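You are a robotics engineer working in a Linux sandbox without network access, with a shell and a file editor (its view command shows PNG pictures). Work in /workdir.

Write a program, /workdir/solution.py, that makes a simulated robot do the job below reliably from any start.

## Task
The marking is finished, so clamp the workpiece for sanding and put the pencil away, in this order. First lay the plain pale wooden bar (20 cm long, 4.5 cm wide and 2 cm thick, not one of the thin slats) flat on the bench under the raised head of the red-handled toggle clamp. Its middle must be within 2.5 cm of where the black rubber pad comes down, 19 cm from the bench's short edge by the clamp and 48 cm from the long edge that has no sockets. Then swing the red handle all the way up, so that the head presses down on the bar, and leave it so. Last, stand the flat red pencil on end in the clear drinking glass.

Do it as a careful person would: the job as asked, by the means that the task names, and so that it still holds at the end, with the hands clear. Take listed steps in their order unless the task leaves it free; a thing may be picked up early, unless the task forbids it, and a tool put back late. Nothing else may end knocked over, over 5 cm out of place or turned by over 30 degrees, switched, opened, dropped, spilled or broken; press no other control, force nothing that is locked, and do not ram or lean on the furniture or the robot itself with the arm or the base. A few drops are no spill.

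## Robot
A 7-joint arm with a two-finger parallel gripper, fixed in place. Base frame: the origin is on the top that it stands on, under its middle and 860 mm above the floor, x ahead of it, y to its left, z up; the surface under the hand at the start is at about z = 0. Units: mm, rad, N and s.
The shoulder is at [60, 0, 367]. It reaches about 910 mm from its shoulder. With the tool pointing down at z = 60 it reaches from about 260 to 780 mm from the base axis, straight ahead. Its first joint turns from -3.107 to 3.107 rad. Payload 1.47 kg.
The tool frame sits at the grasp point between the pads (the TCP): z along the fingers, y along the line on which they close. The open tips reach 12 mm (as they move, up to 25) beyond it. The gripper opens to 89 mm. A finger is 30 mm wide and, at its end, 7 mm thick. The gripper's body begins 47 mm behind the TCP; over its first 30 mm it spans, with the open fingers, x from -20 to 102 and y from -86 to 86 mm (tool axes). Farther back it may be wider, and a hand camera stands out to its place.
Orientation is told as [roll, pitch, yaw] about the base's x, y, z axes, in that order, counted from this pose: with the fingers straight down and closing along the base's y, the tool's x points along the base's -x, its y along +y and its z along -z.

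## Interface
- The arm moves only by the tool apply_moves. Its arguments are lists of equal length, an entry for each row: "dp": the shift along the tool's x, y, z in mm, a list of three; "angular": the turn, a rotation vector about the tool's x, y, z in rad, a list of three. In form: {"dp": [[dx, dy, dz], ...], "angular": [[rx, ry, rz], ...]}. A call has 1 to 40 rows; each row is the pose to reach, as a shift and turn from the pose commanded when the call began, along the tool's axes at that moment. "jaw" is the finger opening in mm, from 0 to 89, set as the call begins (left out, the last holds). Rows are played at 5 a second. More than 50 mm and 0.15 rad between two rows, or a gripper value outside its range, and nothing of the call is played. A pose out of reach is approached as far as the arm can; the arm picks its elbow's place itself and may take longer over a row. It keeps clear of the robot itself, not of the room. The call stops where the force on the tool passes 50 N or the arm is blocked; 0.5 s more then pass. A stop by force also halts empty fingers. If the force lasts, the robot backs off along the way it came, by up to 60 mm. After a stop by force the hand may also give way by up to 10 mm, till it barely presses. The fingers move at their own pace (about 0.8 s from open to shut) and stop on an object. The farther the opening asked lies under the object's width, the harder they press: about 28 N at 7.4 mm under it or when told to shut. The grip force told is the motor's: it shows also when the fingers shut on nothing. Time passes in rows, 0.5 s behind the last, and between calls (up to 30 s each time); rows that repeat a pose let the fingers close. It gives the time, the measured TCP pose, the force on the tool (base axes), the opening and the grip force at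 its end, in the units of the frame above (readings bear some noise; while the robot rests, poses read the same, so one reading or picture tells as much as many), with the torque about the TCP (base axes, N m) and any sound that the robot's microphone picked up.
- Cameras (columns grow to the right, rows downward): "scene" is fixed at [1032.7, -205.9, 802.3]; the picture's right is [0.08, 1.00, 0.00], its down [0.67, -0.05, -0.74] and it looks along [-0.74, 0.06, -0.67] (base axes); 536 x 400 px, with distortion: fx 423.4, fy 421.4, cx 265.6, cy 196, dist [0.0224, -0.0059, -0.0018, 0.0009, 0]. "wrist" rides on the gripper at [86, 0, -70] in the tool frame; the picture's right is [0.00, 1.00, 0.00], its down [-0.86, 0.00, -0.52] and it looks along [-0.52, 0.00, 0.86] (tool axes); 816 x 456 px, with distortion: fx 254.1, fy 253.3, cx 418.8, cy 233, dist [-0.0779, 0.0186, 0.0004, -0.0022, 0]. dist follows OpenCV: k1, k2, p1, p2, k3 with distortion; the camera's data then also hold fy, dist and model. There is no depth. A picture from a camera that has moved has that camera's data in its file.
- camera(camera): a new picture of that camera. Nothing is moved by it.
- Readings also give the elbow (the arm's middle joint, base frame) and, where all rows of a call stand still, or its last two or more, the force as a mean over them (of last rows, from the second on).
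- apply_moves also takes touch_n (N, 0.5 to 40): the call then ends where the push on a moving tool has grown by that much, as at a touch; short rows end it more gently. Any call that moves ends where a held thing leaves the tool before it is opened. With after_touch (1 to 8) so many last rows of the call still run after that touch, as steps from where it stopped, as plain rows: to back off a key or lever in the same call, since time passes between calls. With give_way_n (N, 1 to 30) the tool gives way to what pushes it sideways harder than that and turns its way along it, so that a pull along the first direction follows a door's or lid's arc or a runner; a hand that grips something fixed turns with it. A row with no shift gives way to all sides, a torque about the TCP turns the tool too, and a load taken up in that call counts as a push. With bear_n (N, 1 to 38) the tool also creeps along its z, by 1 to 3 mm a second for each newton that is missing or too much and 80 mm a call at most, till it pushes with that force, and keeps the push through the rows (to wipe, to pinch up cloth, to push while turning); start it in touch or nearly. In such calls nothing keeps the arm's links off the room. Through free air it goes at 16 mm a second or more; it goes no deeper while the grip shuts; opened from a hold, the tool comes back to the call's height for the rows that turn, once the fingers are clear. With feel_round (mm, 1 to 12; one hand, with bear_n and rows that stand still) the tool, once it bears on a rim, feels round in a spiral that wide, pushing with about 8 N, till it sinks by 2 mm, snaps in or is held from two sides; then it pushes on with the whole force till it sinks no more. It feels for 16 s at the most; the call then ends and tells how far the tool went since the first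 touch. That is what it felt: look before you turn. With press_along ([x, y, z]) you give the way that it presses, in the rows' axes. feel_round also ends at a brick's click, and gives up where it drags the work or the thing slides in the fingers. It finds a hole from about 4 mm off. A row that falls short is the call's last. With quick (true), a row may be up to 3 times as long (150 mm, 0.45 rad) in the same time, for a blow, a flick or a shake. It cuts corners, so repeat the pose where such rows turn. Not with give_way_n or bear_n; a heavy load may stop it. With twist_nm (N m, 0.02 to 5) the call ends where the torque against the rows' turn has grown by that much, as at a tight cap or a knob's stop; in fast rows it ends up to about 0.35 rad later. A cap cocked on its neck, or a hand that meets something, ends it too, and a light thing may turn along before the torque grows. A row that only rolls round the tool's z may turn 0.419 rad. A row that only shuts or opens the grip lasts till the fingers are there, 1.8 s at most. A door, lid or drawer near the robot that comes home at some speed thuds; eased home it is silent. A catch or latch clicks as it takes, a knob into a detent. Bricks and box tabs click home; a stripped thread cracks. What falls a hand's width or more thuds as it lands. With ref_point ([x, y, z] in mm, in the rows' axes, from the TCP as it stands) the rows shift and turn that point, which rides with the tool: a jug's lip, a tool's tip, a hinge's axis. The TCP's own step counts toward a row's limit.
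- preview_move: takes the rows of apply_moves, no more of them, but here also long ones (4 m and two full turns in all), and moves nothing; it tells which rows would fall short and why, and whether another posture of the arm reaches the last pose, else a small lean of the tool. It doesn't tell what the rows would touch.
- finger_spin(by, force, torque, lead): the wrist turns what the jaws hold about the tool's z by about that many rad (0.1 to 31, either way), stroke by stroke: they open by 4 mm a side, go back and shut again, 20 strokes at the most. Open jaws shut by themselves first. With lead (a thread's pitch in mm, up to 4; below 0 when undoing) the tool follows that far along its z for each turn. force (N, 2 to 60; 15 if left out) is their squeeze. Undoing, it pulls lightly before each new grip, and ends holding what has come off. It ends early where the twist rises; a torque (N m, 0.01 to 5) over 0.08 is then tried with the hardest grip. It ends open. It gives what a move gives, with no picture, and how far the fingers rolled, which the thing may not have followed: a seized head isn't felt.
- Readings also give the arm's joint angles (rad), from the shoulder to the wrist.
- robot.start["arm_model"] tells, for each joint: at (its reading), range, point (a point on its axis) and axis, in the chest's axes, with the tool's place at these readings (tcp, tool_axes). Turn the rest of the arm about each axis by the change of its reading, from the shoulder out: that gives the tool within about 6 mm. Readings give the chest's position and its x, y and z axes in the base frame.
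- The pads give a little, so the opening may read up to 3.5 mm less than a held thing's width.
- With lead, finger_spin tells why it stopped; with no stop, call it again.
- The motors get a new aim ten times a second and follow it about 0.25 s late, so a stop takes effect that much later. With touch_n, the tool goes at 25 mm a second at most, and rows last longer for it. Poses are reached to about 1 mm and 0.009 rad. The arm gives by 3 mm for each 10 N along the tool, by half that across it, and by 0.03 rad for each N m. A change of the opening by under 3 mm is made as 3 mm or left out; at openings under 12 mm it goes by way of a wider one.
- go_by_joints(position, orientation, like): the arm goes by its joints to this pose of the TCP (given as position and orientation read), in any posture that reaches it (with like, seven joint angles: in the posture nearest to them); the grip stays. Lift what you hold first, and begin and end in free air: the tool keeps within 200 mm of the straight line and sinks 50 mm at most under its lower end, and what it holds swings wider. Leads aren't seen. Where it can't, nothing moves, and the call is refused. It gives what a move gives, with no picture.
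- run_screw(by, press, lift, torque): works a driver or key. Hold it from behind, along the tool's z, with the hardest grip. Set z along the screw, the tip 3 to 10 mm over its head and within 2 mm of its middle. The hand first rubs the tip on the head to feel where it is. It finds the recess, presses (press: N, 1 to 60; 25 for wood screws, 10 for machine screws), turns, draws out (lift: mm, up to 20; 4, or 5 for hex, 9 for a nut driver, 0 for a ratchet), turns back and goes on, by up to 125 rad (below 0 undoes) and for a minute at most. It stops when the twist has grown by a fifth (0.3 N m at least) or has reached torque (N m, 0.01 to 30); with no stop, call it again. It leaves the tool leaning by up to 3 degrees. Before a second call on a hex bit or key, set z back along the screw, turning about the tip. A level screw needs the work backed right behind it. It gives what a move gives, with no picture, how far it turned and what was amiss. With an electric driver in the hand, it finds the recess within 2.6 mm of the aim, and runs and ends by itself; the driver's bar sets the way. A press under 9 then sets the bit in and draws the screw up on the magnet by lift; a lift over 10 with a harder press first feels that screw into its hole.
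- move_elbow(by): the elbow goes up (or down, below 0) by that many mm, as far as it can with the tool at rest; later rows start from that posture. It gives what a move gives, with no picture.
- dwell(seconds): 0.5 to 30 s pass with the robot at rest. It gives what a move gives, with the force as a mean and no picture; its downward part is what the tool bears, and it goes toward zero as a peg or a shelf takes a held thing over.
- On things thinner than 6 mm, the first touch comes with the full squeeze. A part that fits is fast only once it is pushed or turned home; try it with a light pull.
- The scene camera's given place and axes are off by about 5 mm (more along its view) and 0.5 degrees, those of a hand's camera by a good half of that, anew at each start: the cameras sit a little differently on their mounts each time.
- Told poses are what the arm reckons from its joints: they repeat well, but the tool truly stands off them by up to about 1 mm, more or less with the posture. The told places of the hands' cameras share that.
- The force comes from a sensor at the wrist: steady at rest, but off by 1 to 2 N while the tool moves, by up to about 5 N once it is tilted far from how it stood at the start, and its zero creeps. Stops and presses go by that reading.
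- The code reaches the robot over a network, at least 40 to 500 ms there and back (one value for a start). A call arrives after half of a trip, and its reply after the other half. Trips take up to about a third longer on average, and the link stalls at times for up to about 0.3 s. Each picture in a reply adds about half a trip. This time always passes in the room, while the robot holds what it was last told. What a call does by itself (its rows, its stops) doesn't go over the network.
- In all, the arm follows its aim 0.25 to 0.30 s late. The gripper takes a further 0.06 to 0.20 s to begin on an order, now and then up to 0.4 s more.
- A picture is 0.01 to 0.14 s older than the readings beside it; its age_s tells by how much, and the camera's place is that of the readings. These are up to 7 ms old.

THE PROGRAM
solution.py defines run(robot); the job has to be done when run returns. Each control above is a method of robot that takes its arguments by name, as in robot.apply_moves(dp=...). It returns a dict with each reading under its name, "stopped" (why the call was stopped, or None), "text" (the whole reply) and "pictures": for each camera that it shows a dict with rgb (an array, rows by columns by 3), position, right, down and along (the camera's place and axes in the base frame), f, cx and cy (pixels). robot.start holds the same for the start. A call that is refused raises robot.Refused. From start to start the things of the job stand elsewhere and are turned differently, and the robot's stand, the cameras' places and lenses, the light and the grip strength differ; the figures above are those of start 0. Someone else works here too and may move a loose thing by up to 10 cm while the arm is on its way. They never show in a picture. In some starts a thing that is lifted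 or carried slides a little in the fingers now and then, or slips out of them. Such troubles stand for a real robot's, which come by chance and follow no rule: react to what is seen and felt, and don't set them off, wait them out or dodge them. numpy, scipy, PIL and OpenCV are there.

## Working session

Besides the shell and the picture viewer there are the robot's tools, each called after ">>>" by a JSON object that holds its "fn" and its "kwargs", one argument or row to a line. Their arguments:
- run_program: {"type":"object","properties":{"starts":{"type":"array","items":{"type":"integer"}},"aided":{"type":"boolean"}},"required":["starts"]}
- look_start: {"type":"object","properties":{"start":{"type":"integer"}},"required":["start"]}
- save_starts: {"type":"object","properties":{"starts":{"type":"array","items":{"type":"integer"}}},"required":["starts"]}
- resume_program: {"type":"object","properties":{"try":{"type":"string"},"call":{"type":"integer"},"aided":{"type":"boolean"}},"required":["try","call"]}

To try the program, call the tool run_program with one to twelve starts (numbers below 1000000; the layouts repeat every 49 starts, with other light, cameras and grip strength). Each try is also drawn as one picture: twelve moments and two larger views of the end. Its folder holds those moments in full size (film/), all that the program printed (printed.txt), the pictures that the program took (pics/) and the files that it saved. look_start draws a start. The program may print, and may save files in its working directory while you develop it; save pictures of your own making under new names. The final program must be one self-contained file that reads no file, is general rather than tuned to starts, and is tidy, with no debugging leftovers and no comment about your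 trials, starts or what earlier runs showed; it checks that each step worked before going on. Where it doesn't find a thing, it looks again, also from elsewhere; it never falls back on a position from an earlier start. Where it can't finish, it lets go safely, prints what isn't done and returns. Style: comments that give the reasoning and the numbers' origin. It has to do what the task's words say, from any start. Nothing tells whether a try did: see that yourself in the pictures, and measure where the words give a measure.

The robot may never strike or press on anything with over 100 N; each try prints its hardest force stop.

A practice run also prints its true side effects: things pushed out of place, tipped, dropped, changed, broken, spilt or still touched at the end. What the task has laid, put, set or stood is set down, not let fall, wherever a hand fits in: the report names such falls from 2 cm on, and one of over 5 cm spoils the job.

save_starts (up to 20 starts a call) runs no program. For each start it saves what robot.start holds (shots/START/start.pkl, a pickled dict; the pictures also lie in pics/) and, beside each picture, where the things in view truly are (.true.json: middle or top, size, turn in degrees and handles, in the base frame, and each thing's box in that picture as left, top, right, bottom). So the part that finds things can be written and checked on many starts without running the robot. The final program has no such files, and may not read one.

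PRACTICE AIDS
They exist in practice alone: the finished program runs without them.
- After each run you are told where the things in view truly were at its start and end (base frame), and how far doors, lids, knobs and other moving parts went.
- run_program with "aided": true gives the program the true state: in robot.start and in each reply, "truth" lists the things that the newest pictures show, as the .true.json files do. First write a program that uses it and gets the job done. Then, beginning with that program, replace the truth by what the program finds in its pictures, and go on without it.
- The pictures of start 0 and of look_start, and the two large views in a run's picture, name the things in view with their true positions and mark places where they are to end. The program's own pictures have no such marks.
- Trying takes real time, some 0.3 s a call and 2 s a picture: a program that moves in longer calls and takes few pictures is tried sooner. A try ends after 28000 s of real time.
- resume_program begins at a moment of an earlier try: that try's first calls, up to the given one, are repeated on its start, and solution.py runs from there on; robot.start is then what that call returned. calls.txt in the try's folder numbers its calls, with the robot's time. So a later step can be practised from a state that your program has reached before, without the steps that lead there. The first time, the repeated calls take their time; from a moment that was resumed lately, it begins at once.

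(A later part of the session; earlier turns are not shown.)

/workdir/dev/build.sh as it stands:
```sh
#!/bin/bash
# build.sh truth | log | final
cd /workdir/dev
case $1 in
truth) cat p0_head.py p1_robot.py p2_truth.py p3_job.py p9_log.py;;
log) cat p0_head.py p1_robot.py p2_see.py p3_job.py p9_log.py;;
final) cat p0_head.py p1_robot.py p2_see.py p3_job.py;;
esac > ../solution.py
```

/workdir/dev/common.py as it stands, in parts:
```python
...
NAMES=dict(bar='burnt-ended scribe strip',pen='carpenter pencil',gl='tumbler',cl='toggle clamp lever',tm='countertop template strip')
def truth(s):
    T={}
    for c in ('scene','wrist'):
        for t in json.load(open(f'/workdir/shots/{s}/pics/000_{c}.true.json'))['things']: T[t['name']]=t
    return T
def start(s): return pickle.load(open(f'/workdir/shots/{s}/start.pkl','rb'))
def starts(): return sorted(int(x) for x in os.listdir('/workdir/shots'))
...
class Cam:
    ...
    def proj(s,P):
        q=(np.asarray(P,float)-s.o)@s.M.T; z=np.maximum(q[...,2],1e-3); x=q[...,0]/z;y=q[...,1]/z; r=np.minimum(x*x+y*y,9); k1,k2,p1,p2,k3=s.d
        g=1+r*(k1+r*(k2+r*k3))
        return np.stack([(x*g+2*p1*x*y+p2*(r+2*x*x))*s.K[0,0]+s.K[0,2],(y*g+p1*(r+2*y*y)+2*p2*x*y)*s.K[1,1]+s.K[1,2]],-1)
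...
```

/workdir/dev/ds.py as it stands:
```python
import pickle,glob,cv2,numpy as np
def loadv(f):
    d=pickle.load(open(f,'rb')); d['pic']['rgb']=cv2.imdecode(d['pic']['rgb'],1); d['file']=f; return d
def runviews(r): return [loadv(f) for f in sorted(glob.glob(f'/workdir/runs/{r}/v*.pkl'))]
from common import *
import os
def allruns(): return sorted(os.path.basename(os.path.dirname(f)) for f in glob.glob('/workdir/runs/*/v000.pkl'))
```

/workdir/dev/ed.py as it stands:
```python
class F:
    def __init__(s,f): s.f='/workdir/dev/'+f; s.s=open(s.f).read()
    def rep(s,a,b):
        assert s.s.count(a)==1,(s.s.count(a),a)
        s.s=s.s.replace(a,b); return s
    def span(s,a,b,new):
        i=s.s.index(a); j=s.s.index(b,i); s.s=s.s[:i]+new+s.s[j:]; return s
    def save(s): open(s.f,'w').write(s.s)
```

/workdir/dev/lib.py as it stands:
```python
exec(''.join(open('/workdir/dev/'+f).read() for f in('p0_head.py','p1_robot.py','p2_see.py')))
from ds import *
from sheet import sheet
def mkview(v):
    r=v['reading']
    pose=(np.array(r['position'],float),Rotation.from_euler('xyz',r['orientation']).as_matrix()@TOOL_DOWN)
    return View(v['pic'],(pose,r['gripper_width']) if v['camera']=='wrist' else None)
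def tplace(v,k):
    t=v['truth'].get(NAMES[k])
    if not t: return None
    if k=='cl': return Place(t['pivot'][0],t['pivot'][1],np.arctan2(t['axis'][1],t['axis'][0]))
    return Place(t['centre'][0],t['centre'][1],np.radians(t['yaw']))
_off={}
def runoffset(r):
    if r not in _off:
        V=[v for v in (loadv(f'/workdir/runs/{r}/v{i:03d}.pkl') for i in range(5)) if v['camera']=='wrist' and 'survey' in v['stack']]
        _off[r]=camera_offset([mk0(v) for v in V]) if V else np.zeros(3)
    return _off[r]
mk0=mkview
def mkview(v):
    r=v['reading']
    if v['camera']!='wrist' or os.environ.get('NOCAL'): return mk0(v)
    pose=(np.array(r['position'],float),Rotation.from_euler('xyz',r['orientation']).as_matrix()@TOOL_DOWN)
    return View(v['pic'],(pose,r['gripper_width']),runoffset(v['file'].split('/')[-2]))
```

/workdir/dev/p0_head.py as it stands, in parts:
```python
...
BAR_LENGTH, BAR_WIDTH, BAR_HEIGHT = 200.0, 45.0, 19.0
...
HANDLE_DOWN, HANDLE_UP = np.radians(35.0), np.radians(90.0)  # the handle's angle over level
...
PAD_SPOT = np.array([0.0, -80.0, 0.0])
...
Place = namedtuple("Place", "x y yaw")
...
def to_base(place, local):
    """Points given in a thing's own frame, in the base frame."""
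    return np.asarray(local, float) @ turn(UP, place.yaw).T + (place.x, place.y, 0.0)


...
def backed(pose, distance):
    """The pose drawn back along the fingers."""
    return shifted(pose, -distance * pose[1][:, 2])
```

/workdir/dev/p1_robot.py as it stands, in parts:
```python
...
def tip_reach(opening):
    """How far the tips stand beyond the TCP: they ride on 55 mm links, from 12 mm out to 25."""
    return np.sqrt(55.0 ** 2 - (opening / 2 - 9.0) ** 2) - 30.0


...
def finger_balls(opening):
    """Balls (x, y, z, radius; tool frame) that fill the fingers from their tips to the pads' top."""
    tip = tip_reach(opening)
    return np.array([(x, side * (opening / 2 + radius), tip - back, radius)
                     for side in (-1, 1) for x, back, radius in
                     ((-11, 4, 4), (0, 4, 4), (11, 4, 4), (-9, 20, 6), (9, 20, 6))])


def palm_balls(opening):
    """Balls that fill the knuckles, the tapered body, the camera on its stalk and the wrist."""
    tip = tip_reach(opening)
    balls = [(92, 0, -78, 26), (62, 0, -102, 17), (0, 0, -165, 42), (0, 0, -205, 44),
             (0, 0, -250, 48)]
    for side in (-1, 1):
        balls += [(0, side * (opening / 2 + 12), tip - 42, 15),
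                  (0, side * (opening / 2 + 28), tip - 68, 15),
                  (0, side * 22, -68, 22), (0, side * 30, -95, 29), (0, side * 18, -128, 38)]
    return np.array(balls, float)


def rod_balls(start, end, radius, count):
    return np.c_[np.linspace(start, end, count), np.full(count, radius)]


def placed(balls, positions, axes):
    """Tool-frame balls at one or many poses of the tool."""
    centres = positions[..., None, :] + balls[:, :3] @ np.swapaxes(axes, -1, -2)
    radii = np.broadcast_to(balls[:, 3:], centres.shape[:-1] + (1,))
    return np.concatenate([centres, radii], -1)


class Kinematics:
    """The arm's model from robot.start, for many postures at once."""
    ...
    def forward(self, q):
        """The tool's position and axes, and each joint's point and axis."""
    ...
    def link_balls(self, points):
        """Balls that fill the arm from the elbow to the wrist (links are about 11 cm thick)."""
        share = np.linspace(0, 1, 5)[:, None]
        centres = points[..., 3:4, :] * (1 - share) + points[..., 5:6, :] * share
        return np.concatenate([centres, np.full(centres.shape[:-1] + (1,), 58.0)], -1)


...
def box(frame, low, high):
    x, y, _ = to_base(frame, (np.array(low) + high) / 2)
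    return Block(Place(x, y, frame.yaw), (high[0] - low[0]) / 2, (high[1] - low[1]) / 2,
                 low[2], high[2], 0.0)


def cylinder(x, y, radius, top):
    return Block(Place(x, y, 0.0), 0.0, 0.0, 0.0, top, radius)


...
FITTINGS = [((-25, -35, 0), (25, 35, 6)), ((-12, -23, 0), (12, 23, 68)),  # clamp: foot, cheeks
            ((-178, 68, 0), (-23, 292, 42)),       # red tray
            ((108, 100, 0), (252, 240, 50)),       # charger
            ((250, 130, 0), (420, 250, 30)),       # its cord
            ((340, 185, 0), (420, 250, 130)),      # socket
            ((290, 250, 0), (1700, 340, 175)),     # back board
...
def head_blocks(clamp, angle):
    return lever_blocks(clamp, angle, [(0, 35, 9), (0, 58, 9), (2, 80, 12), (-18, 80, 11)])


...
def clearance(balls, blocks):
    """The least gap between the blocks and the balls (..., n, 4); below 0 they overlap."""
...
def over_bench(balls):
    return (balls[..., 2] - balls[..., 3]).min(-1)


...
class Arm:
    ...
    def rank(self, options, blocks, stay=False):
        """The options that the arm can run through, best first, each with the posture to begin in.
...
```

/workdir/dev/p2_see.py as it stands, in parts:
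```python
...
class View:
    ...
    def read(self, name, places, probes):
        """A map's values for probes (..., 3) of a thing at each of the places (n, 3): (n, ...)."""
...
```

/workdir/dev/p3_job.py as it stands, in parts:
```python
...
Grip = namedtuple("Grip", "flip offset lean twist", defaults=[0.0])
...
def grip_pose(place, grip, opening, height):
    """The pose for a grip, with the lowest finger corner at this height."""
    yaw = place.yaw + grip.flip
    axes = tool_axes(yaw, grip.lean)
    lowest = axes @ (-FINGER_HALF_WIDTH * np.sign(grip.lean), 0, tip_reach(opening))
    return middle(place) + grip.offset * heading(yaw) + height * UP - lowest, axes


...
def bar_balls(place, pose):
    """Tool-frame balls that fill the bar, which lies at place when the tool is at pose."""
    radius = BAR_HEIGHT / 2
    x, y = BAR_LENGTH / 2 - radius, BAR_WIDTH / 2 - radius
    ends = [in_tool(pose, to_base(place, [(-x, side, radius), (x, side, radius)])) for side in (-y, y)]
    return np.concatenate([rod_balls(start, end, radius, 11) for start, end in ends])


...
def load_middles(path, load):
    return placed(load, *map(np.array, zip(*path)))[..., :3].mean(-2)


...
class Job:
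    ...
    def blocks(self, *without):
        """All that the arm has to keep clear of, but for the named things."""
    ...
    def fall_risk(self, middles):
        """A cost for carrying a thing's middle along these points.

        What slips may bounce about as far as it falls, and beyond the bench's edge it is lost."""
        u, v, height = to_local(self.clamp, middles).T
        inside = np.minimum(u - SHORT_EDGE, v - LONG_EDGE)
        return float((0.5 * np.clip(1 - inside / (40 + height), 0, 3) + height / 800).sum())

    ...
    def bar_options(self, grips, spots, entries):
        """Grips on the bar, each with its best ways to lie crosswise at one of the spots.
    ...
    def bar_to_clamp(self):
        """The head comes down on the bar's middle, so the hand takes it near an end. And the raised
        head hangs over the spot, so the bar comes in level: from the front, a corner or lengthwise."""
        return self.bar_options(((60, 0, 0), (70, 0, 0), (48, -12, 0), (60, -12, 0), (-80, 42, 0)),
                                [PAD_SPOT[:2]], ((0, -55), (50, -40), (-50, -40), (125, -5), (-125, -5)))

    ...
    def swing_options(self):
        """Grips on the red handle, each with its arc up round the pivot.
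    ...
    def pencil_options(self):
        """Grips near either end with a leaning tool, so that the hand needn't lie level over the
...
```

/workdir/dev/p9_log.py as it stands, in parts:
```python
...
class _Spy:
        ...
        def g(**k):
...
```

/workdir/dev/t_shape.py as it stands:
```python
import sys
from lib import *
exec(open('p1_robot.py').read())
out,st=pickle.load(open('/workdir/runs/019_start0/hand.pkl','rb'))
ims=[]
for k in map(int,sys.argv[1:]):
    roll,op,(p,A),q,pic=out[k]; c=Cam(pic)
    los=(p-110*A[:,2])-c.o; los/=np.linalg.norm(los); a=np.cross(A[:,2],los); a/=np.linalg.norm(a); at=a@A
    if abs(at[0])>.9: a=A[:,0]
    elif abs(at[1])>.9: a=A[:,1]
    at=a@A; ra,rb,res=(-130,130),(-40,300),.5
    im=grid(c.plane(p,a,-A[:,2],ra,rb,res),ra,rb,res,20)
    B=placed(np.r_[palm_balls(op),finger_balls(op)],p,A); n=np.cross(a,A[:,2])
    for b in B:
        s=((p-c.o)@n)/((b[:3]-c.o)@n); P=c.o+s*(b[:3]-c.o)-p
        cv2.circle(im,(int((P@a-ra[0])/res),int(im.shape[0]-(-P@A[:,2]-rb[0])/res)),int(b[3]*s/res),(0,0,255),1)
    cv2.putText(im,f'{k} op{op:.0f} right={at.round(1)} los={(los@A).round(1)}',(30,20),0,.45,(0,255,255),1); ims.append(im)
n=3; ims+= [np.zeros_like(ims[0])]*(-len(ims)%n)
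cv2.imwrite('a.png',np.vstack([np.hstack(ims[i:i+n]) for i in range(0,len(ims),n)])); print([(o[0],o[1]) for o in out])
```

View /workdir/dev/a.png

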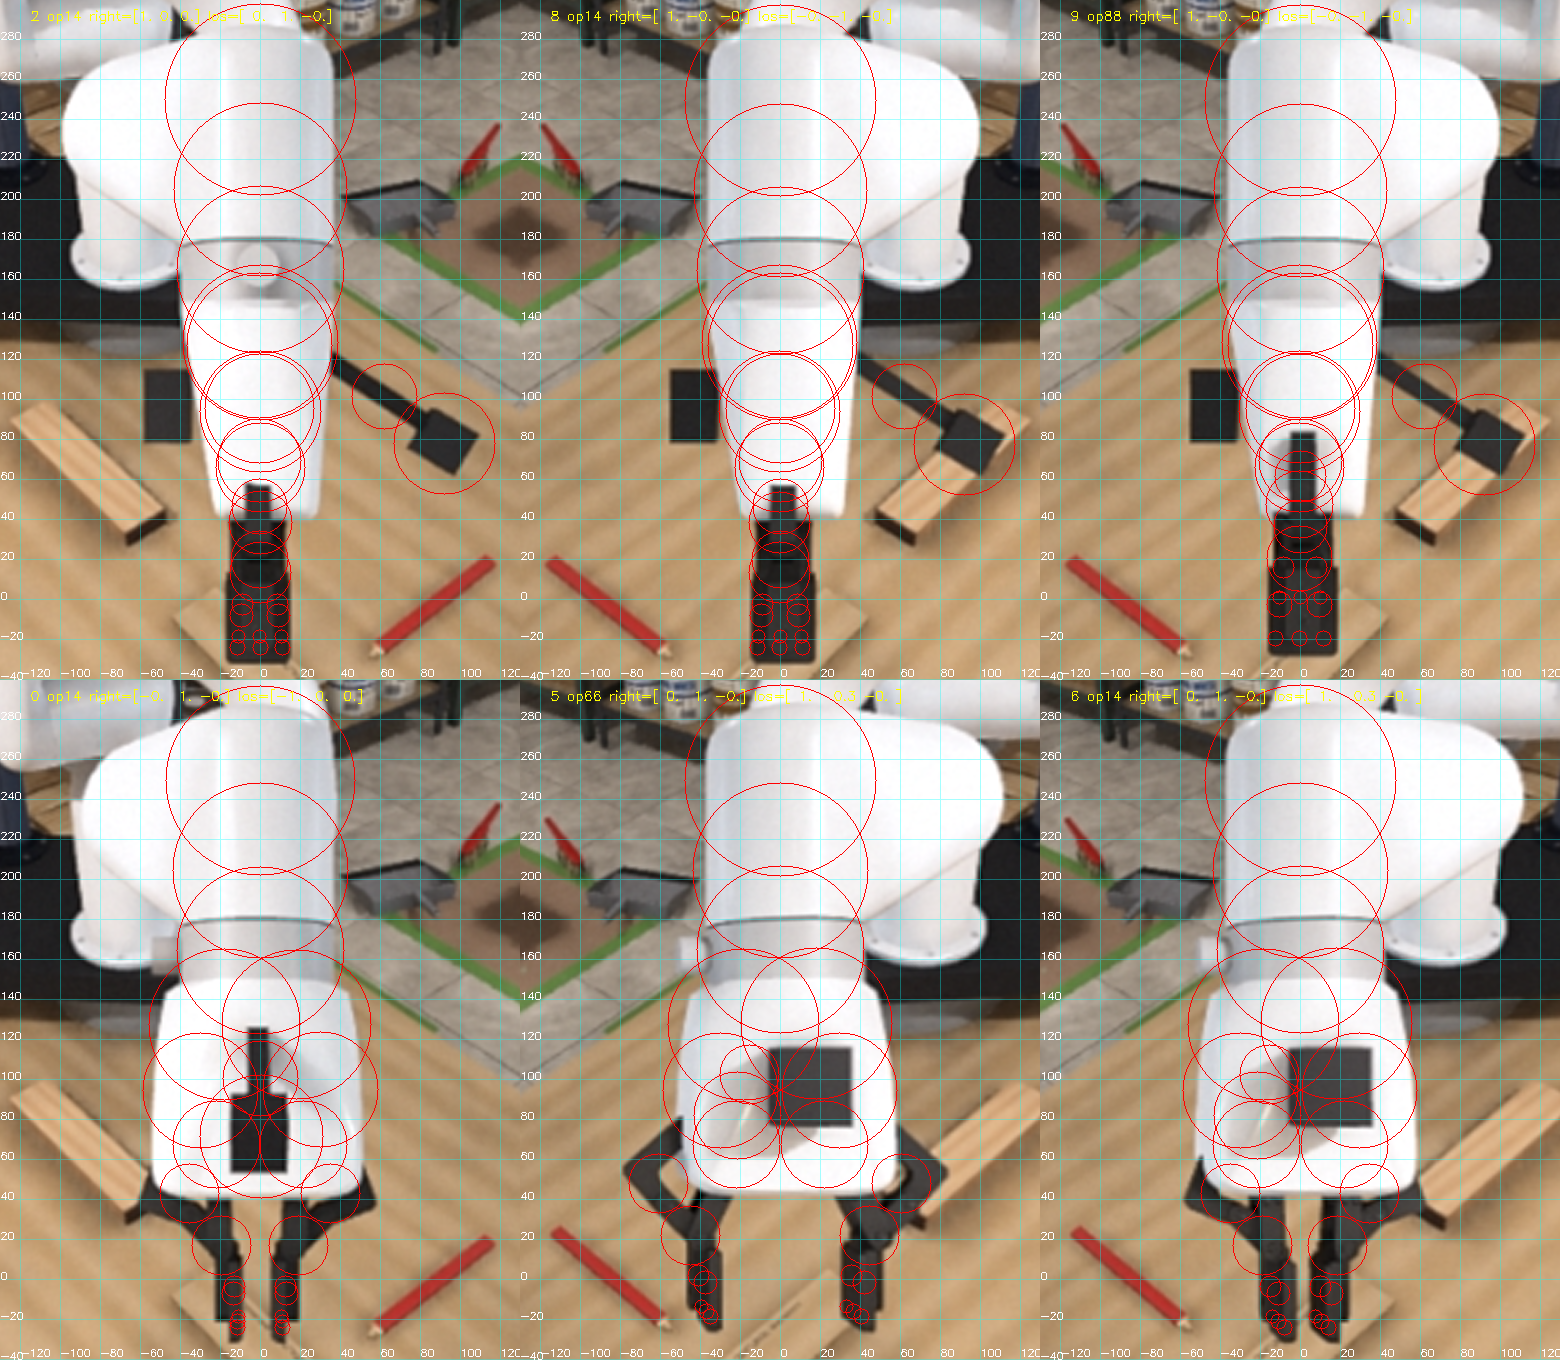

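```bash
cd /workdir/dev; python3 - <<'E'
from ed import F
f=F('p1_robot.py')
f.span('def palm_balls(opening):','def rod_balls','''def palm_balls(opening):
    """Balls that fill the rest of the hand, as measured in the scene camera's pictures."""
    tip = tip_reach(opening)
    balls = [(92, 0, -78, 26), (62, 0, -102, 17),                        # camera and its stalk
             (0, 0, -165, 42), (0, -42, -163, 13), (0, 0, -205, 44), (0, 0, -250, 48)]  # flange, wrist
    for side in (-1, 1):
        balls += [(0, side * (opening / 2 + 12), tip - 42, 15),          # knuckles
                  (0, side * (0.42 * opening + 36), tip - 68, 15),
                  (-6, side * 37, -60, 15), (14, side * 37, -60, 15),    # tapered body
                  (4, side * 16, -70, 26), (2, side * 24, -97, 32), (0, side * 16, -128, 38),
                  (-44, side * 8, -88, 17), (-44, side * 8, -106, 17)]   # black box on its back
    return np.array(balls, float)


''')
f.save()
E
cat > t_links.py <<'E'
from lib import *
exec(open('p1_robot.py').read())
out,st=pickle.load(open('/workdir/runs/019_start0/hand.pkl','rb')); K=Kinematics(st)
print(K.points.round(),K.axes.round(2),K.at)
ims=[]
items=[(out[0][3],out[0][4],out[0][1])]
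for r,i in(('016_start18',1),('016_start18',4),('016_start8',4)):
    v=loadv(f'/workdir/runs/{r}/v{i:03d}.pkl'); items.append((np.array(v['reading']['joint angles']),v['pic'],89))
import json,re
for q,pic,op in items:
    c=Cam(pic); p,A,P,X=K.forward(q); im=cv2.resize(np.ascontiguousarray(pic['rgb'][...,::-1]),None,fx=1.5,fy=1.5)
    try: B=K.link_balls(P)
    except TypeError: B=K.link_balls(P,X)
    for b in np.r_[B,placed(palm_balls(op),p,A)]:
        cv2.circle(im,tuple((1.5*c.proj(b[:3])).round().astype(int)),int(1.5*b[3]*pic['f']/((b[:3]-c.o)@c.M[2])),(0,0,255),1)
    for j in(3,5): cv2.line(im,tuple((1.5*c.proj(P[j])).round().astype(int)),tuple((1.5*c.proj(P[j]+60*X[j])).round().astype(int)),(255,0,0),2)
    ims.append(im)
cv2.imwrite('a.png',np.vstack([np.hstack(ims[:2]),np.hstack(ims[2:])]))
E
python3 t_links.py
```

```text
[[  60.    0.  367.]
 [  60.    0.  367.]
 [  20.   62.  651.]
 [  65.   37.  662.]
 [ 360. -146.  606.]
 [ 360. -146.  606.]
 [ 423. -187.  509.]] [[ 0.    0.    1.  ]
 [ 0.84  0.54  0.  ]
 [-0.14  0.21  0.97]
 [ 0.51  0.85 -0.11]
 [ 0.77 -0.51 -0.37]
 [ 0.55  0.84  0.  ]
 [ 0.    0.   -1.  ]] [-0.99746 -0.25325  0.4749   2.18219  0.12392  1.18839  2.5583 ]
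```

View /workdir/dev/a.png

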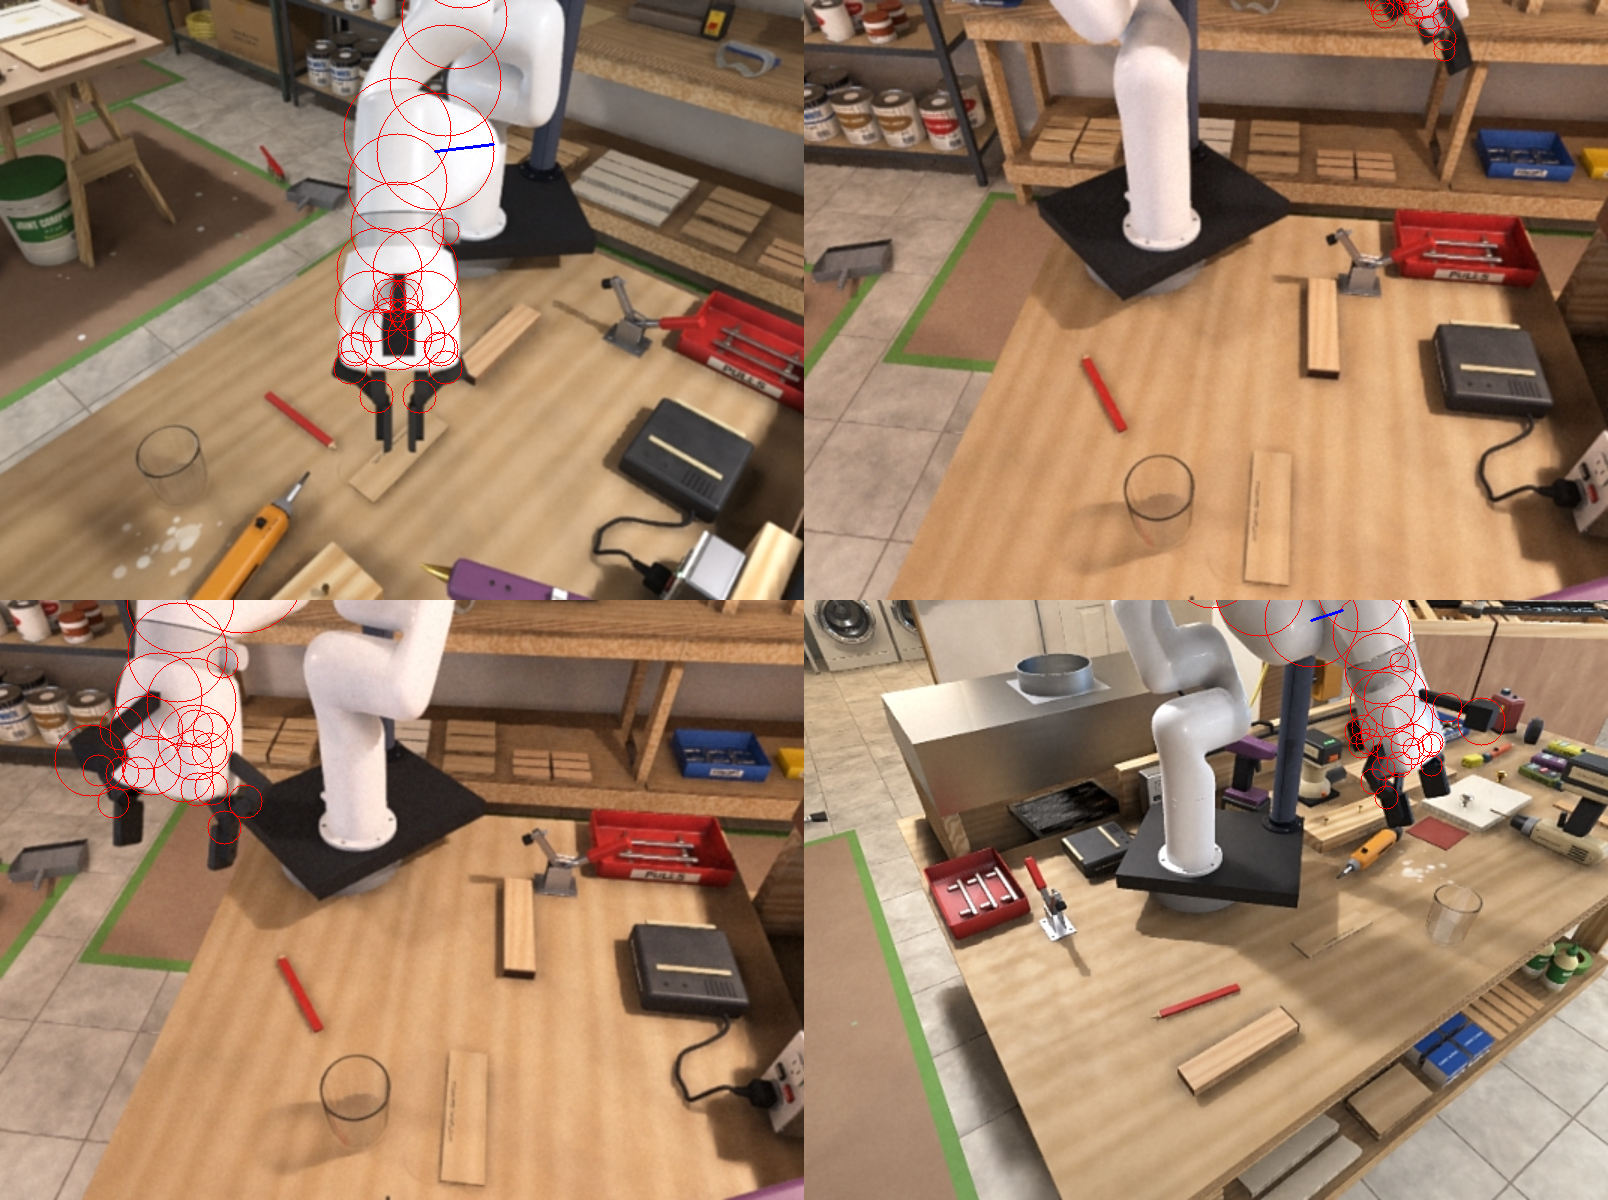

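```bash
cd /workdir/dev; cat t_plan2.py; echo ------; cat t_plan.py | head -50
```

```text
import time,sys
exec(''.join(open('/workdir/dev/'+f).read() for f in('p0_head.py','p1_robot.py','p2_see.py','p3_job.py')))
from common import start,truth,starts,NAMES
NM=dict(bar='bar',pencil='pen',glass='gl')
class R: pass
what=sys.argv[1]
n=f=0
for s in [int(x) for x in sys.argv[2:]] or starts():
    r=R(); r.start=start(s); T=truth(s); j=Job(r); c=T[NAMES['cl']]; j.clamp=Place(c['pivot'][0],c['pivot'][1],np.arctan2(c['axis'][1],c['axis'][0]))
    for k in j.places: t=T[NAMES[NM[k]]]; j.places[k]=Place(t['centre'][0],t['centre'][1],np.radians(t['yaw']))
    if what!='bar': j.places['bar']=Place(*to_base(j.clamp,PAD_SPOT)[:2],j.clamp.yaw); j.handle=HANDLE_UP
    p0=j.places[what]; out=np.arctan2(p0.y,p0.x-60); res=[]
    for a,d in ((0,0),(0,95),(.8,95),(np.pi,95),(-.8,95),(2.3,95)):
        p=Place(p0.x+d*np.cos(out+a),p0.y+d*np.sin(out+a),p0.yaw); j.places[what]=p
        half=dict(bar=90,pencil=62,glass=0)[what]; rad=dict(bar=22,pencil=7,glass=39)[what]
        balls=rod_balls(to_base(p,(-half,0,10)),to_base(p,(half,0,10)),rad,9)
        u,v,_=to_local(j.clamp,middle(p))
        if d and (clearance(balls,j.blocks(what))<3 or u<-170 or v<-535): continue
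        if what=='bar':
            rk=j.arm.rank(j.bar_to_clamp(),j.blocks()); tag=''
            if not rk: rk=j.arm.rank(j.bar_to_open_bench(),j.blocks()); tag='open'
        else: rk=j.arm.rank(j.pencil_options(),j.blocks()); tag=''
        n+=1
        if not rk or rk[0][0].cost>9: f+=not rk; res.append((round(np.degrees(a)),d,round(np.hypot(p.x-60,p.y)),tag,round(rk[0][0].cost,1) if rk else None))
    if res: print(s,res,flush=True)
print(what,n,'cases',f,'fail')
------
import time,sys
exec(''.join(open('/workdir/dev/'+f).read() for f in('p0_head.py','p1_robot.py','p2_truth.py','p3_job.py')))
from common import start,truth,starts
class R: pass
for s in [int(x) for x in sys.argv[1:]] or starts():
    r=R(); r.start=start(s); TR.clear(); TR.update(truth(s)); j=Job(r); j.clamp=find_clamp(0)
    for n in j.places: j.places[n]=_pl(n)
    t=time.time(); rk=j.arm.rank(j.bar_to_clamp(),j.blocks()); out=f'{s} bar {len(rk)} '
    if rk: o=rk[0][0]; g=o.choice[0]; out+=f'{o.cost:.1f} ({g.flip:.0f},{g.offset},{np.degrees(g.lean):.0f}) z{o.choice[1][0][0][2]:.0f} n{len(o.path)} {time.time()-t:.1f}s'
    j.places['bar']=Place(*to_base(j.clamp,PAD_SPOT)[:2],j.clamp.yaw)
    t=time.time(); op=j.swing_options(); ch=list(itertools.product((100,80),(0,-20,20,-38,38),(-15,10,35,55),(0,20,40,55),(1,-1)))
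    op=[o._replace(choice=c) for o,c in zip(op,ch)]; rk=[o for o,_ in j.arm.rank(op,j.blocks())]
    out+=f' | lever {len(rk)} '+(f'{rk[0].cost:.1f} {rk[0].choice} {time.time()-t:.1f}s' if rk else '')
    j.handle=HANDLE_UP; t=time.time(); rk=j.arm.rank(j.pencil_options(),j.blocks()); out+=f' | pen {len(rk)} '
    if rk: o=rk[0][0]; g=o.choice[0]; out+=f'{o.cost:.1f} ({g.flip:.0f},{g.offset},{np.degrees(g.lean):.0f}) {time.time()-t:.1f}s'
    print(out,flush=True)
```

```bash
cd /workdir/dev; export OMP_NUM_THREADS=1; (python3 t_plan2.py bar > /tmp/pb.txt 2>&1; python3 t_plan.py > /tmp/pl.txt 2>&1) & (python3 t_plan2.py pencil > /tmp/pp.txt 2>&1; python3 t_plan2.py glass > /tmp/pg.txt 2>&1); wait; cat /tmp/pb.txt /tmp/pp.txt /tmp/pg.txt; sed 's/ [0-9.]*s / /g' /tmp/pl.txt
```

```text
1 [(46, 95, 522, '', np.float64(9.3)), (180, 95, 356, '', np.float64(11.3)), (132, 95, 394, '', np.float64(11.8))]
2 [(0, 0, 448, '', np.float64(13.9)), (132, 95, 391, '', np.float64(11.2))]
3 [(0, 0, 333, '', np.float64(10.6)), (180, 95, 238, '', np.float64(10.5)), (132, 95, 279, '', np.float64(10.7))]
4 [(0, 95, 535, 'open', np.float64(9.7)), (180, 95, 345, '', np.float64(13.2))]
5 [(0, 95, 463, '', np.float64(16.2))]
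6 [(180, 95, 378, '', np.float64(11.3)), (132, 95, 416, '', np.float64(11.6))]
7 [(0, 0, 458, '', np.float64(14.3)), (0, 95, 553, 'open', np.float64(12.5)), (180, 95, 363, '', np.float64(10.3)), (132, 95, 401, '', np.float64(10.4))]
8 [(0, 0, 386, '', np.float64(10.0)), (0, 95, 481, '', np.float64(10.1)), (46, 95, 457, '', np.float64(10.3)), (-46, 95, 457, '', np.float64(9.7)), (132, 95, 330, '', np.float64(10.1))]
9 [(0, 0, 302, '', np.float64(9.1)), (132, 95, 249, '', np.float64(9.2))]
11 [(0, 0, 328, '', np.float64(11.3)), (46, 95, 400, '', np.float64(11.4)), (180, 95, 233, '', np.float64(11.5)), (-46, 95, 400, '', np.float64(10.2))]
12 [(0, 0, 437, '', np.float64(13.0)), (180, 95, 342, '', np.float64(11.0)), (132, 95, 380, '', np.float64(9.2))]
13 [(0, 0, 452, '', np.float64(10.2)), (180, 95, 357, '', np.float64(11.4)), (132, 95, 395, '', np.float64(11.3))]
14 [(0, 0, 401, 'open', np.float64(10.9))]
15 [(180, 95, 638, '', np.float64(10.1))]
16 [(180, 95, 449, '', np.float64(12.1))]
17 [(180, 95, 511, '', np.float64(11.4))]
18 [(0, 95, 387, '', np.float64(14.3))]
19 [(0, 0, 407, '', np.float64(11.7)), (180, 95, 312, '', np.float64(11.4))]
21 [(0, 0, 364, '', np.float64(10.9)), (46, 95, 436, '', np.float64(9.5)), (180, 95, 269, '', np.float64(13.0)), (132, 95, 309, '', np.float64(10.6))]
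22 [(132, 95, 231, '', np.float64(10.3))]
23 [(0, 0, 198, '', np.float64(10.1)), (0, 95, 293, '', np.float64(11.7))]
24 [(0, 95, 470, 'open', np.float64(13.5)), (-46, 95, 446, '', np.float64(22.2))]
25 [(-46, 95, 799, 'open', np.float64(9.8))]
26 [(-46, 95, 324, '', np.float64(9.1))]
27 [(0, 0, 415, '', np.float64(12.7)), (-46, 95, 486, '', np.float64(10.7))]
28 [(0, 95, 381, '', np.float64(11.9)), (-46, 95, 359, '', np.float64(13.6))]
29 [(180, 95, 458, '', np.float64(9.5))]
30 [(0, 0, 324, '', np.float64(9.5)), (0, 95, 419, '', np.float64(9.7)), (46, 95, 396, '', np.float64(9.9)), (180, 95, 229, '', np.float64(9.4)), (-46, 95, 396, '', np.float64(9.5)), (132, 95, 270, '', np.float64(9.6))]
31 [(0, 95, 423, '', np.float64(16.9)), (-46, 95, 400, '', np.float64(11.9))]
32 [(0, 0, 342, '', np.float64(11.1)), (0, 95, 437, '', np.float64(9.6)), (46, 95, 414, '', np.float64(11.3)), (180, 95, 247, '', np.float64(11.1)), (-46, 95, 414, '', np.float64(10.2)), (132, 95, 288, '', np.float64(11.1))]
34 [(0, 0, 349, '', np.float64(9.0)), (0, 95, 444, '', np.float64(9.2)), (46, 95, 420, '', np.float64(9.3)), (-46, 95, 420, '', np.float64(9.1))]
35 [(0, 0, 362, '', np.float64(11.1)), (0, 95, 457, '', np.float64(9.6)), (46, 95, 434, '', np.float64(12.3)), (132, 95, 307, '', np.float64(11.0))]
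bar 174 cases 0 fail
pencil 187 cases 0 fail
glass 175 cases 0 fail
Traceback (most recent call last):
  File "/workdir/dev/t_plan.py", line 14, in <module>
    j.handle=HANDLE_UP; t=time.time(); rk=j.arm.rank(j.pencil_options(),j.blocks()); out+=f' | pen {len(rk)} '
                                                     ~~~~~~~~~~~~~~~~^^
  File "<string>", line 1087, in pencil_options
  File "<string>", line 576, in pencil_as_gripped
NameError: name 'Held' is not defined. Did you mean: 'help'?
```

```bash
cd /workdir/dev; export OMP_NUM_THREADS=1; cat > t_plan.py <<'E'
import time,sys
exec(''.join(open('/workdir/dev/'+f).read() for f in('p0_head.py','p1_robot.py','p2_see.py','p3_job.py')))
from common import start,truth,starts,NAMES
NM=dict(bar='bar',pencil='pen',glass='gl')
class R: pass
def gap(path,op,blocks,load=None):
    P,A=map(np.array,zip(*path)); B=np.r_[palm_balls(op),finger_balls(op)]
    if load is not None: B=np.r_[B,load]
    return int(clearance(placed(B,P,A),blocks).min())
for s in [int(x) for x in sys.argv[1:]] or starts():
    r=R(); r.start=start(s); T=truth(s); j=Job(r); c=T[NAMES['cl']]; j.clamp=Place(c['pivot'][0],c['pivot'][1],np.arctan2(c['axis'][1],c['axis'][0]))
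    for k in j.places: t=T[NAMES[NM[k]]]; j.places[k]=Place(t['centre'][0],t['centre'][1],np.radians(t['yaw']))
    t=time.time(); rk=j.arm.rank(j.bar_to_clamp(),j.blocks()); out=f'{s} bar {len(rk)} '
    if rk:
        o=rk[0][0]; g,path=o.choice; load=bar_balls(j.places['bar'],grip_pose(j.places['bar'],g,BAR_WIDTH,1)); gl=[cylinder(*j.places['glass'][:2],40,92)]
        out+=f'{o.cost:.1f} ({g.flip:.0f},{g.offset},{np.degrees(g.lean):.0f}) z{path[0][0][2]:.0f} n{len(path)} fall{j.fall_risk(load_middles(path,load)):.1f} gaps {gap(o.path[:5],66,j.blocks("bar"))} {gap(path[1:],45,j.blocks("bar"),load)} gl{gap(o.path,45,gl,load)} {time.time()-t:.0f}s'
    j.places['bar']=Place(*to_base(j.clamp,PAD_SPOT)[:2],j.clamp.yaw)
    op=j.swing_options(); ch=list(itertools.product((100,80),(0,-20,20,-38,38),(-15,10,35,55),(0,20,40,55),(1,-1)))
    op=[o._replace(choice=c) for o,c in zip(op,ch)]; rk=[o for o,_ in j.arm.rank(op,j.blocks())]
    out+=f' | lever {len(rk)} '+(f'{rk[0].cost:.1f} {rk[0].choice} gap {gap(rk[0].path,50,j.blocks("head","handle"))}' if rk else '')
    j.handle=HANDLE_UP; t=time.time(); rk=j.arm.rank(j.pencil_options(),j.blocks()); out+=f' | pen {len(rk)} '
    if rk: o=rk[0][0]; g=o.choice[0]; out+=f'{o.cost:.1f} ({g.flip:.0f},{g.offset},{np.degrees(g.lean):.0f}) gap {gap(o.path,34,j.blocks("pencil"))}'
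    print(out,flush=True)
E
python3 t_plan.py $(seq 0 17) > /tmp/a.txt 2>&1 & python3 t_plan.py $(seq 18 35) > /tmp/b.txt 2>&1; wait; cat /tmp/a.txt /tmp/b.txt
```

```text
0 bar 6 8.4 (3,-80,42) z46 n8 fall0.3 gaps 147 29 gl255 0s | lever 160 1.2 (100, 0, 55, 40, 1) gap 39 | pen 51 1.2 (0,-48.0,35) gap 83
1 bar 9 8.9 (3,-80,42) z46 n9 fall0.3 gaps 76 29 gl81 1s | lever 73 0.5 (100, 0, 10, 0, 1) gap 39 | pen 27 1.0 (3,-48.0,35) gap 145
2 bar 5 13.9 (0,-80,42) z46 n20 fall0.7 gaps 67 8 gl178 1s | lever 29 1.9 (100, 38, 10, 20, 1) gap 46 | pen 39 1.2 (3,-48.0,35) gap 203
3 bar 12 10.6 (0,-80,42) z46 n17 fall0.6 gaps 52 27 gl183 1s | lever 221 0.5 (100, 0, 35, 0, 1) gap 42 | pen 60 1.5 (0,-48.0,35) gap 338
4 bar 0  | lever 110 0.8 (100, 0, 35, 0, -1) gap 42 | pen 60 1.2 (3,-48.0,35) gap 149
5 bar 6 8.2 (3,-80,42) z46 n9 fall0.3 gaps 59 29 gl323 1s | lever 202 1.0 (100, 0, 55, 20, 1) gap 39 | pen 56 1.6 (3,-48.0,35) gap 151
6 bar 6 8.8 (3,-80,42) z46 n11 fall0.4 gaps 43 29 gl43 1s | lever 33 1.8 (100, 38, 10, 20, -1) gap 46 | pen 48 0.9 (3,-48.0,35) gap 126
7 bar 6 14.3 (3,-80,42) z46 n10 fall0.3 gaps 5 29 gl53 1s | lever 109 0.4 (100, 0, 10, 0, 1) gap 39 | pen 33 1.3 (3,-48.0,35) gap 81
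8 bar 12 10.0 (0,-80,42) z58 n14 fall0.7 gaps 73 23 gl338 1s | lever 160 0.8 (100, 0, 35, 0, -1) gap 42 | pen 47 1.8 (3,-48.0,35) gap 140
9 bar 6 9.1 (0,-80,42) z46 n12 fall0.4 gaps 67 29 gl253 1s | lever 159 0.9 (100, 0, 35, 0, -1) gap 42 | pen 58 1.7 (0,-48.0,35) gap 205
10 bar 6 8.6 (3,-80,42) z46 n9 fall0.3 gaps 113 29 gl179 1s | lever 159 1.3 (100, 0, 55, 40, 1) gap 39 | pen 40 1.4 (0,-48.0,35) gap 122
11 bar 10 11.3 (0,-80,42) z46 n19 fall0.7 gaps 31 29 gl38 1s | lever 115 0.5 (100, 0, 10, 0, 1) gap 39 | pen 40 1.5 (3,-48.0,35) gap 96
12 bar 5 13.0 (0,-80,42) z58 n17 fall0.8 gaps 13 23 gl107 1s | lever 158 1.2 (100, 0, 55, 40, 1) gap 39 | pen 52 1.6 (0,-48.0,35) gap 52
13 bar 8 10.2 (3,-80,42) z46 n12 fall0.4 gaps 71 29 gl80 1s | lever 39 1.3 (100, 20, 10, 20, 1) gap 47 | pen 50 1.5 (0,-48.0,35) gap 140
14 bar 0  | lever 160 1.2 (100, 0, 55, 40, 1) gap 39 | pen 51 1.2 (0,-48.0,35) gap 58
15 bar 6 8.1 (3,-80,42) z46 n9 fall0.3 gaps 47 29 gl188 1s | lever 32 1.4 (100, 20, 10, 0, 1) gap 47 | pen 36 1.2 (3,-48.0,35) gap 164
16 bar 6 8.4 (3,-80,42) z46 n8 fall0.3 gaps 25 29 gl25 1s | lever 73 0.8 (100, 0, 10, 0, 1) gap 39 | pen 26 2.0 (3,-48.0,35) gap 32
17 bar 6 8.4 (3,-80,42) z46 n11 fall0.4 gaps 48 29 gl59 1s | lever 32 1.5 (100, 20, 10, 0, 1) gap 47 | pen 47 1.6 (3,-48.0,35) gap 109
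18 bar 6 7.9 (3,-80,42) z46 n7 fall0.2 gaps 88 29 gl157 0s | lever 158 1.1 (100, 0, 55, 40, 1) gap 39 | pen 37 2.5 (0,-38.0,35) gap 22
19 bar 8 11.7 (0,-80,42) z46 n17 fall0.6 gaps 51 29 gl52 1s | lever 39 1.3 (100, 20, 10, 20, 1) gap 47 | pen 18 1.7 (3,-48.0,35) gap 115
20 bar 6 8.4 (3,-80,42) z46 n7 fall0.2 gaps 122 29 gl248 0s | lever 158 1.1 (100, 0, 55, 40, 1) gap 39 | pen 53 1.0 (0,-48.0,35) gap 116
21 bar 18 10.9 (3,-80,42) z46 n11 fall0.4 gaps 81 29 gl107 1s | lever 79 0.5 (100, 0, 10, 0, 1) gap 39 | pen 36 1.3 (3,-48.0,35) gap 42
22 bar 12 8.8 (3,-80,42) z58 n9 fall0.4 gaps 43 23 gl222 2s | lever 191 1.0 (100, 0, 55, 20, 1) gap 39 | pen 32 1.1 (3,-48.0,35) gap 24
23 bar 6 10.1 (3,-80,42) z58 n15 fall0.7 gaps 61 23 gl61 0s | lever 160 1.4 (100, 0, 55, 40, 1) gap 39 | pen 31 2.2 (3,-48.0,35) gap 134
24 bar 6 8.3 (3,-80,42) z46 n8 fall0.3 gaps 58 19 gl310 1s | lever 191 0.9 (100, 0, 55, 20, 1) gap 39 | pen 33 2.2 (0,-48.0,35) gap 117
25 bar 6 8.1 (3,-80,42) z46 n7 fall0.2 gaps 33 24 gl246 1s | lever 43 1.4 (100, 20, 10, 40, 1) gap 47 | pen 32 0.9 (0,-48.0,35) gap 291
26 bar 6 8.8 (3,-80,42) z46 n11 fall0.4 gaps 120 29 gl135 0s | lever 156 1.2 (100, 0, 55, 40, 1) gap 39 | pen 54 1.3 (3,-48.0,35) gap 215
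27 bar 12 12.7 (0,-80,42) z46 n20 fall0.7 gaps 65 28 gl318 1s | lever 100 1.1 (100, 0, 55, 40, 1) gap 39 | pen 42 1.9 (0,-48.0,35) gap 142
28 bar 8 8.1 (3,-80,42) z46 n8 fall0.3 gaps 81 29 gl275 1s | lever 176 1.2 (100, 0, 55, 40, 1) gap 39 | pen 30 2.0 (0,-48.0,35) gap 89
29 bar 6 8.1 (3,-80,42) z46 n7 fall0.2 gaps 117 29 gl138 1s | lever 43 1.3 (100, 38, 10, 0, 1) gap 46 | pen 41 0.9 (3,-48.0,35) gap 348
30 bar 6 9.5 (0,-80,42) z46 n13 fall0.4 gaps 220 29 gl322 1s | lever 215 0.6 (100, 0, 35, 0, -1) gap 42 | pen 40 1.9 (0,-48.0,35) gap 153
31 bar 12 8.8 (3,-80,42) z46 n12 fall0.4 gaps 71 29 gl187 1s | lever 191 1.1 (100, 0, 55, 20, 1) gap 39 | pen 30 2.4 (3,-48.0,35) gap 74
32 bar 4 11.1 (0,-80,42) z46 n19 fall0.7 gaps 52 29 gl112 1s | lever 125 0.4 (100, 0, 10, 0, 1) gap 39 | pen 30 1.4 (3,-48.0,35) gap 91
33 bar 6 8.0 (3,-80,42) z46 n6 fall0.2 gaps 116 29 gl231 1s | lever 32 1.5 (100, 20, 10, 0, 1) gap 47 | pen 30 1.8 (0,-48.0,35) gap 175
34 bar 6 9.0 (0,-80,42) z46 n11 fall0.4 gaps 208 29 gl390 1s | lever 180 0.9 (100, 0, 35, 0, -1) gap 42 | pen 44 1.7 (0,-48.0,35) gap 186
35 bar 10 11.1 (0,-80,42) z46 n17 fall0.6 gaps 120 29 gl37 1s | lever 33 1.9 (100, 38, 10, 20, -1) gap 46 | pen 32 1.1 (0,-48.0,35) gap 212
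```

```bash
cd /workdir/dev; export OMP_NUM_THREADS=1; python3 - <<'E'
exec(''.join(open('/workdir/dev/'+f).read() for f in('p0_head.py','p1_robot.py','p2_see.py','p3_job.py')))
cl=Place(0,0,0); goal=Place(0,-80,0); bl=head_blocks(cl,HANDLE_DOWN)+[box(cl,*c) for c in FITTINGS[:2]]
for off,lean in((60,0),(70,0),(75,0),(80,0),(85,0),(60,-12),(70,-12),(78,-12),(85,-12),(70,-15),(80,-15),(75,-20),(80,-20),(-80,42),(-80,35),(-85,30)):
    g=Grip(0.,off,np.radians(lean)); o=[]
    for op,h in((45,1),(45,19),(45,31),(66,1)):
        p=grip_pose(goal,g,45,h); B=placed(np.r_[palm_balls(op),finger_balls(op)],*p); o.append(int(clearance(B,bl)))
    p=grip_pose(goal,g,45,1); B=placed(palm_balls(66),*p)
    print(off,lean,o,'bench',over_bench(B).round(),'backed',int(clearance(placed(np.r_[palm_balls(66),finger_balls(66)],*backed(p,40)),bl)))
E
```

```text
60 0 [-10, 1, 10, -10] bench 32.0 backed 18
70 0 [-1, 6, 13, -1] bench 32.0 backed 21
75 0 [3, 9, 15, 3] bench 32.0 backed 23
80 0 [8, 13, 18, 8] bench 32.0 backed 25
85 0 [13, 17, 22, 13] bench 32.0 backed 28
60 -12 [3, 11, 20, 3] bench 34.0 backed 31
70 -12 [11, 17, 25, 11] bench 34.0 backed 36
78 -12 [18, 23, 30, 18] bench 34.0 backed 41
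85 -12 [24, 28, 35, 24] bench 34.0 backed 46
70 -15 [16, 22, 30, 16] bench 34.0 backed 43
80 -15 [25, 30, 37, 25] bench 34.0 backed 50
75 -20 [29, 36, 42, 27] bench 34.0 backed 54
80 -20 [33, 40, 46, 31] bench 34.0 backed 59
-80 42 [40, 49, 55, 40] bench 30.0 backed 77
-80 35 [25, 36, 44, 25] bench 32.0 backed 61
-85 30 [18, 29, 38, 18] bench 33.0 backed 53
```

```bash
cd /workdir/dev; export OMP_NUM_THREADS=1; python3 - <<'E'
from ed import F
f=F('p3_job.py')
f.span('''        """The head comes down on the bar's middle, so the hand takes''','''                                [PAD_SPOT[:2]]''','''        """The head comes down on the bar's middle, so the hand takes it near an end and leans away,
        which keeps the box on its back off the raised head. And since that head hangs over the
        spot, the bar comes in level: from the front, a corner or lengthwise."""
        return self.bar_options(((74, -18, 0), (78, -10, 0), (82, 0, 0), (-80, 42, 0)),
''')
f.save()
E
python3 t_plan.py $(seq 0 17) > /tmp/a.txt 2>&1 & python3 t_plan.py $(seq 18 35) > /tmp/b.txt 2>&1; wait; cat /tmp/a.txt /tmp/b.txt | cut -d'|' -f1
```

```text
0 bar 24 6.7 (0,74,-18) z46 n8 fall0.3 gaps 146 29 gl314 2s 
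1 bar 57 6.9 (0,74,-18) z46 n9 fall0.3 gaps 61 29 gl69 4s 
2 bar 23 9.3 (3,74,-18) z46 n21 fall0.7 gaps 70 24 gl117 2s 
3 bar 98 7.7 (3,74,-18) z46 n18 fall0.6 gaps 50 29 gl184 4s 
4 bar 38 8.3 (3,74,-18) z46 n16 fall0.6 gaps 52 16 gl45 2s 
5 bar 41 6.9 (0,74,-18) z46 n9 fall0.3 gaps 109 29 gl370 3s 
6 bar 42 7.1 (0,74,-18) z46 n11 fall0.4 gaps 61 29 gl60 4s 
7 bar 57 6.9 (0,74,-18) z46 n10 fall0.3 gaps 58 29 gl71 4s 
8 bar 48 7.8 (3,74,-18) z58 n14 fall0.7 gaps 70 23 gl339 2s 
9 bar 42 7.0 (3,74,-18) z46 n12 fall0.4 gaps 53 29 gl254 2s 
10 bar 49 6.9 (0,74,-18) z46 n9 fall0.3 gaps 139 29 gl223 2s 
11 bar 79 8.6 (3,74,-18) z46 n11 fall0.4 gaps 23 29 gl32 4s 
12 bar 53 10.1 (3,74,-18) z46 n22 fall0.8 gaps 14 24 gl100 2s 
13 bar 43 7.0 (0,74,-18) z46 n12 fall0.4 gaps 80 29 gl88 4s 
14 bar 0  
15 bar 24 6.9 (0,74,-18) z46 n9 fall0.3 gaps 50 29 gl233 3s 
16 bar 42 6.7 (0,74,-18) z46 n8 fall0.3 gaps 38 29 gl38 4s 
17 bar 36 7.1 (0,74,-18) z46 n11 fall0.4 gaps 47 29 gl77 4s 
18 bar 24 6.5 (0,74,-18) z46 n7 fall0.2 gaps 89 29 gl169 1s 
19 bar 26 8.8 (3,74,-18) z46 n17 fall0.6 gaps 44 29 gl46 3s 
20 bar 24 6.7 (0,74,-18) z46 n7 fall0.2 gaps 110 29 gl307 1s 
21 bar 64 7.3 (0,74,-18) z46 n11 fall0.4 gaps 79 29 gl100 4s 
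22 bar 74 7.2 (0,74,-18) z58 n9 fall0.4 gaps 29 23 gl278 5s 
23 bar 24 8.1 (0,74,-18) z58 n15 fall0.7 gaps 58 22 gl73 1s 
24 bar 41 6.9 (0,74,-18) z46 n8 fall0.3 gaps 60 19 gl332 2s 
25 bar 24 6.6 (0,74,-18) z46 n8 fall0.3 gaps 34 22 gl263 4s 
26 bar 24 7.0 (0,74,-18) z46 n11 fall0.4 gaps 117 29 gl183 2s 
27 bar 65 7.5 (0,74,-18) z46 n13 fall0.4 gaps 25 28 gl374 2s 
28 bar 26 6.7 (0,74,-18) z46 n8 fall0.3 gaps 96 29 gl327 1s 
29 bar 41 6.5 (0,74,-18) z46 n7 fall0.2 gaps 134 29 gl157 4s 
30 bar 42 7.4 (3,74,-18) z46 n14 fall0.5 gaps 208 29 gl324 2s 
31 bar 84 7.2 (0,74,-18) z46 n12 fall0.4 gaps 69 29 gl222 5s 
32 bar 81 8.3 (3,74,-18) z46 n12 fall0.4 gaps 52 29 gl121 4s 
33 bar 24 6.7 (0,74,-18) z46 n6 fall0.2 gaps 101 29 gl261 3s 
34 bar 42 7.1 (3,74,-18) z46 n11 fall0.4 gaps 200 29 gl391 2s 
35 bar 28 8.9 (3,74,-18) z46 n17 fall0.6 gaps 141 29 gl38 2s 
```

```bash
cd /workdir/dev; export OMP_NUM_THREADS=1; sed -i 's/cost>9:/cost>11:/' t_plan2.py; python3 t_plan2.py bar $(seq 0 17) > /tmp/a.txt 2>&1 & python3 t_plan2.py bar $(seq 18 35) > /tmp/b.txt 2>&1; wait; cat /tmp/a.txt /tmp/b.txt | sed 's/np.float64//g'; ./build.sh log
```

```text
7 [(0, 95, 553, 'open', (12.5))]
bar 84 cases 0 fail
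18 [(0, 95, 387, '', (11.2))]
19 [(180, 95, 312, '', (11.4))]
24 [(0, 95, 470, 'open', (13.5))]
25 [(-46, 95, 799, '', (16.2))]
27 [(46, 95, 486, '', (12.3))]
bar 90 cases 0 fail
```

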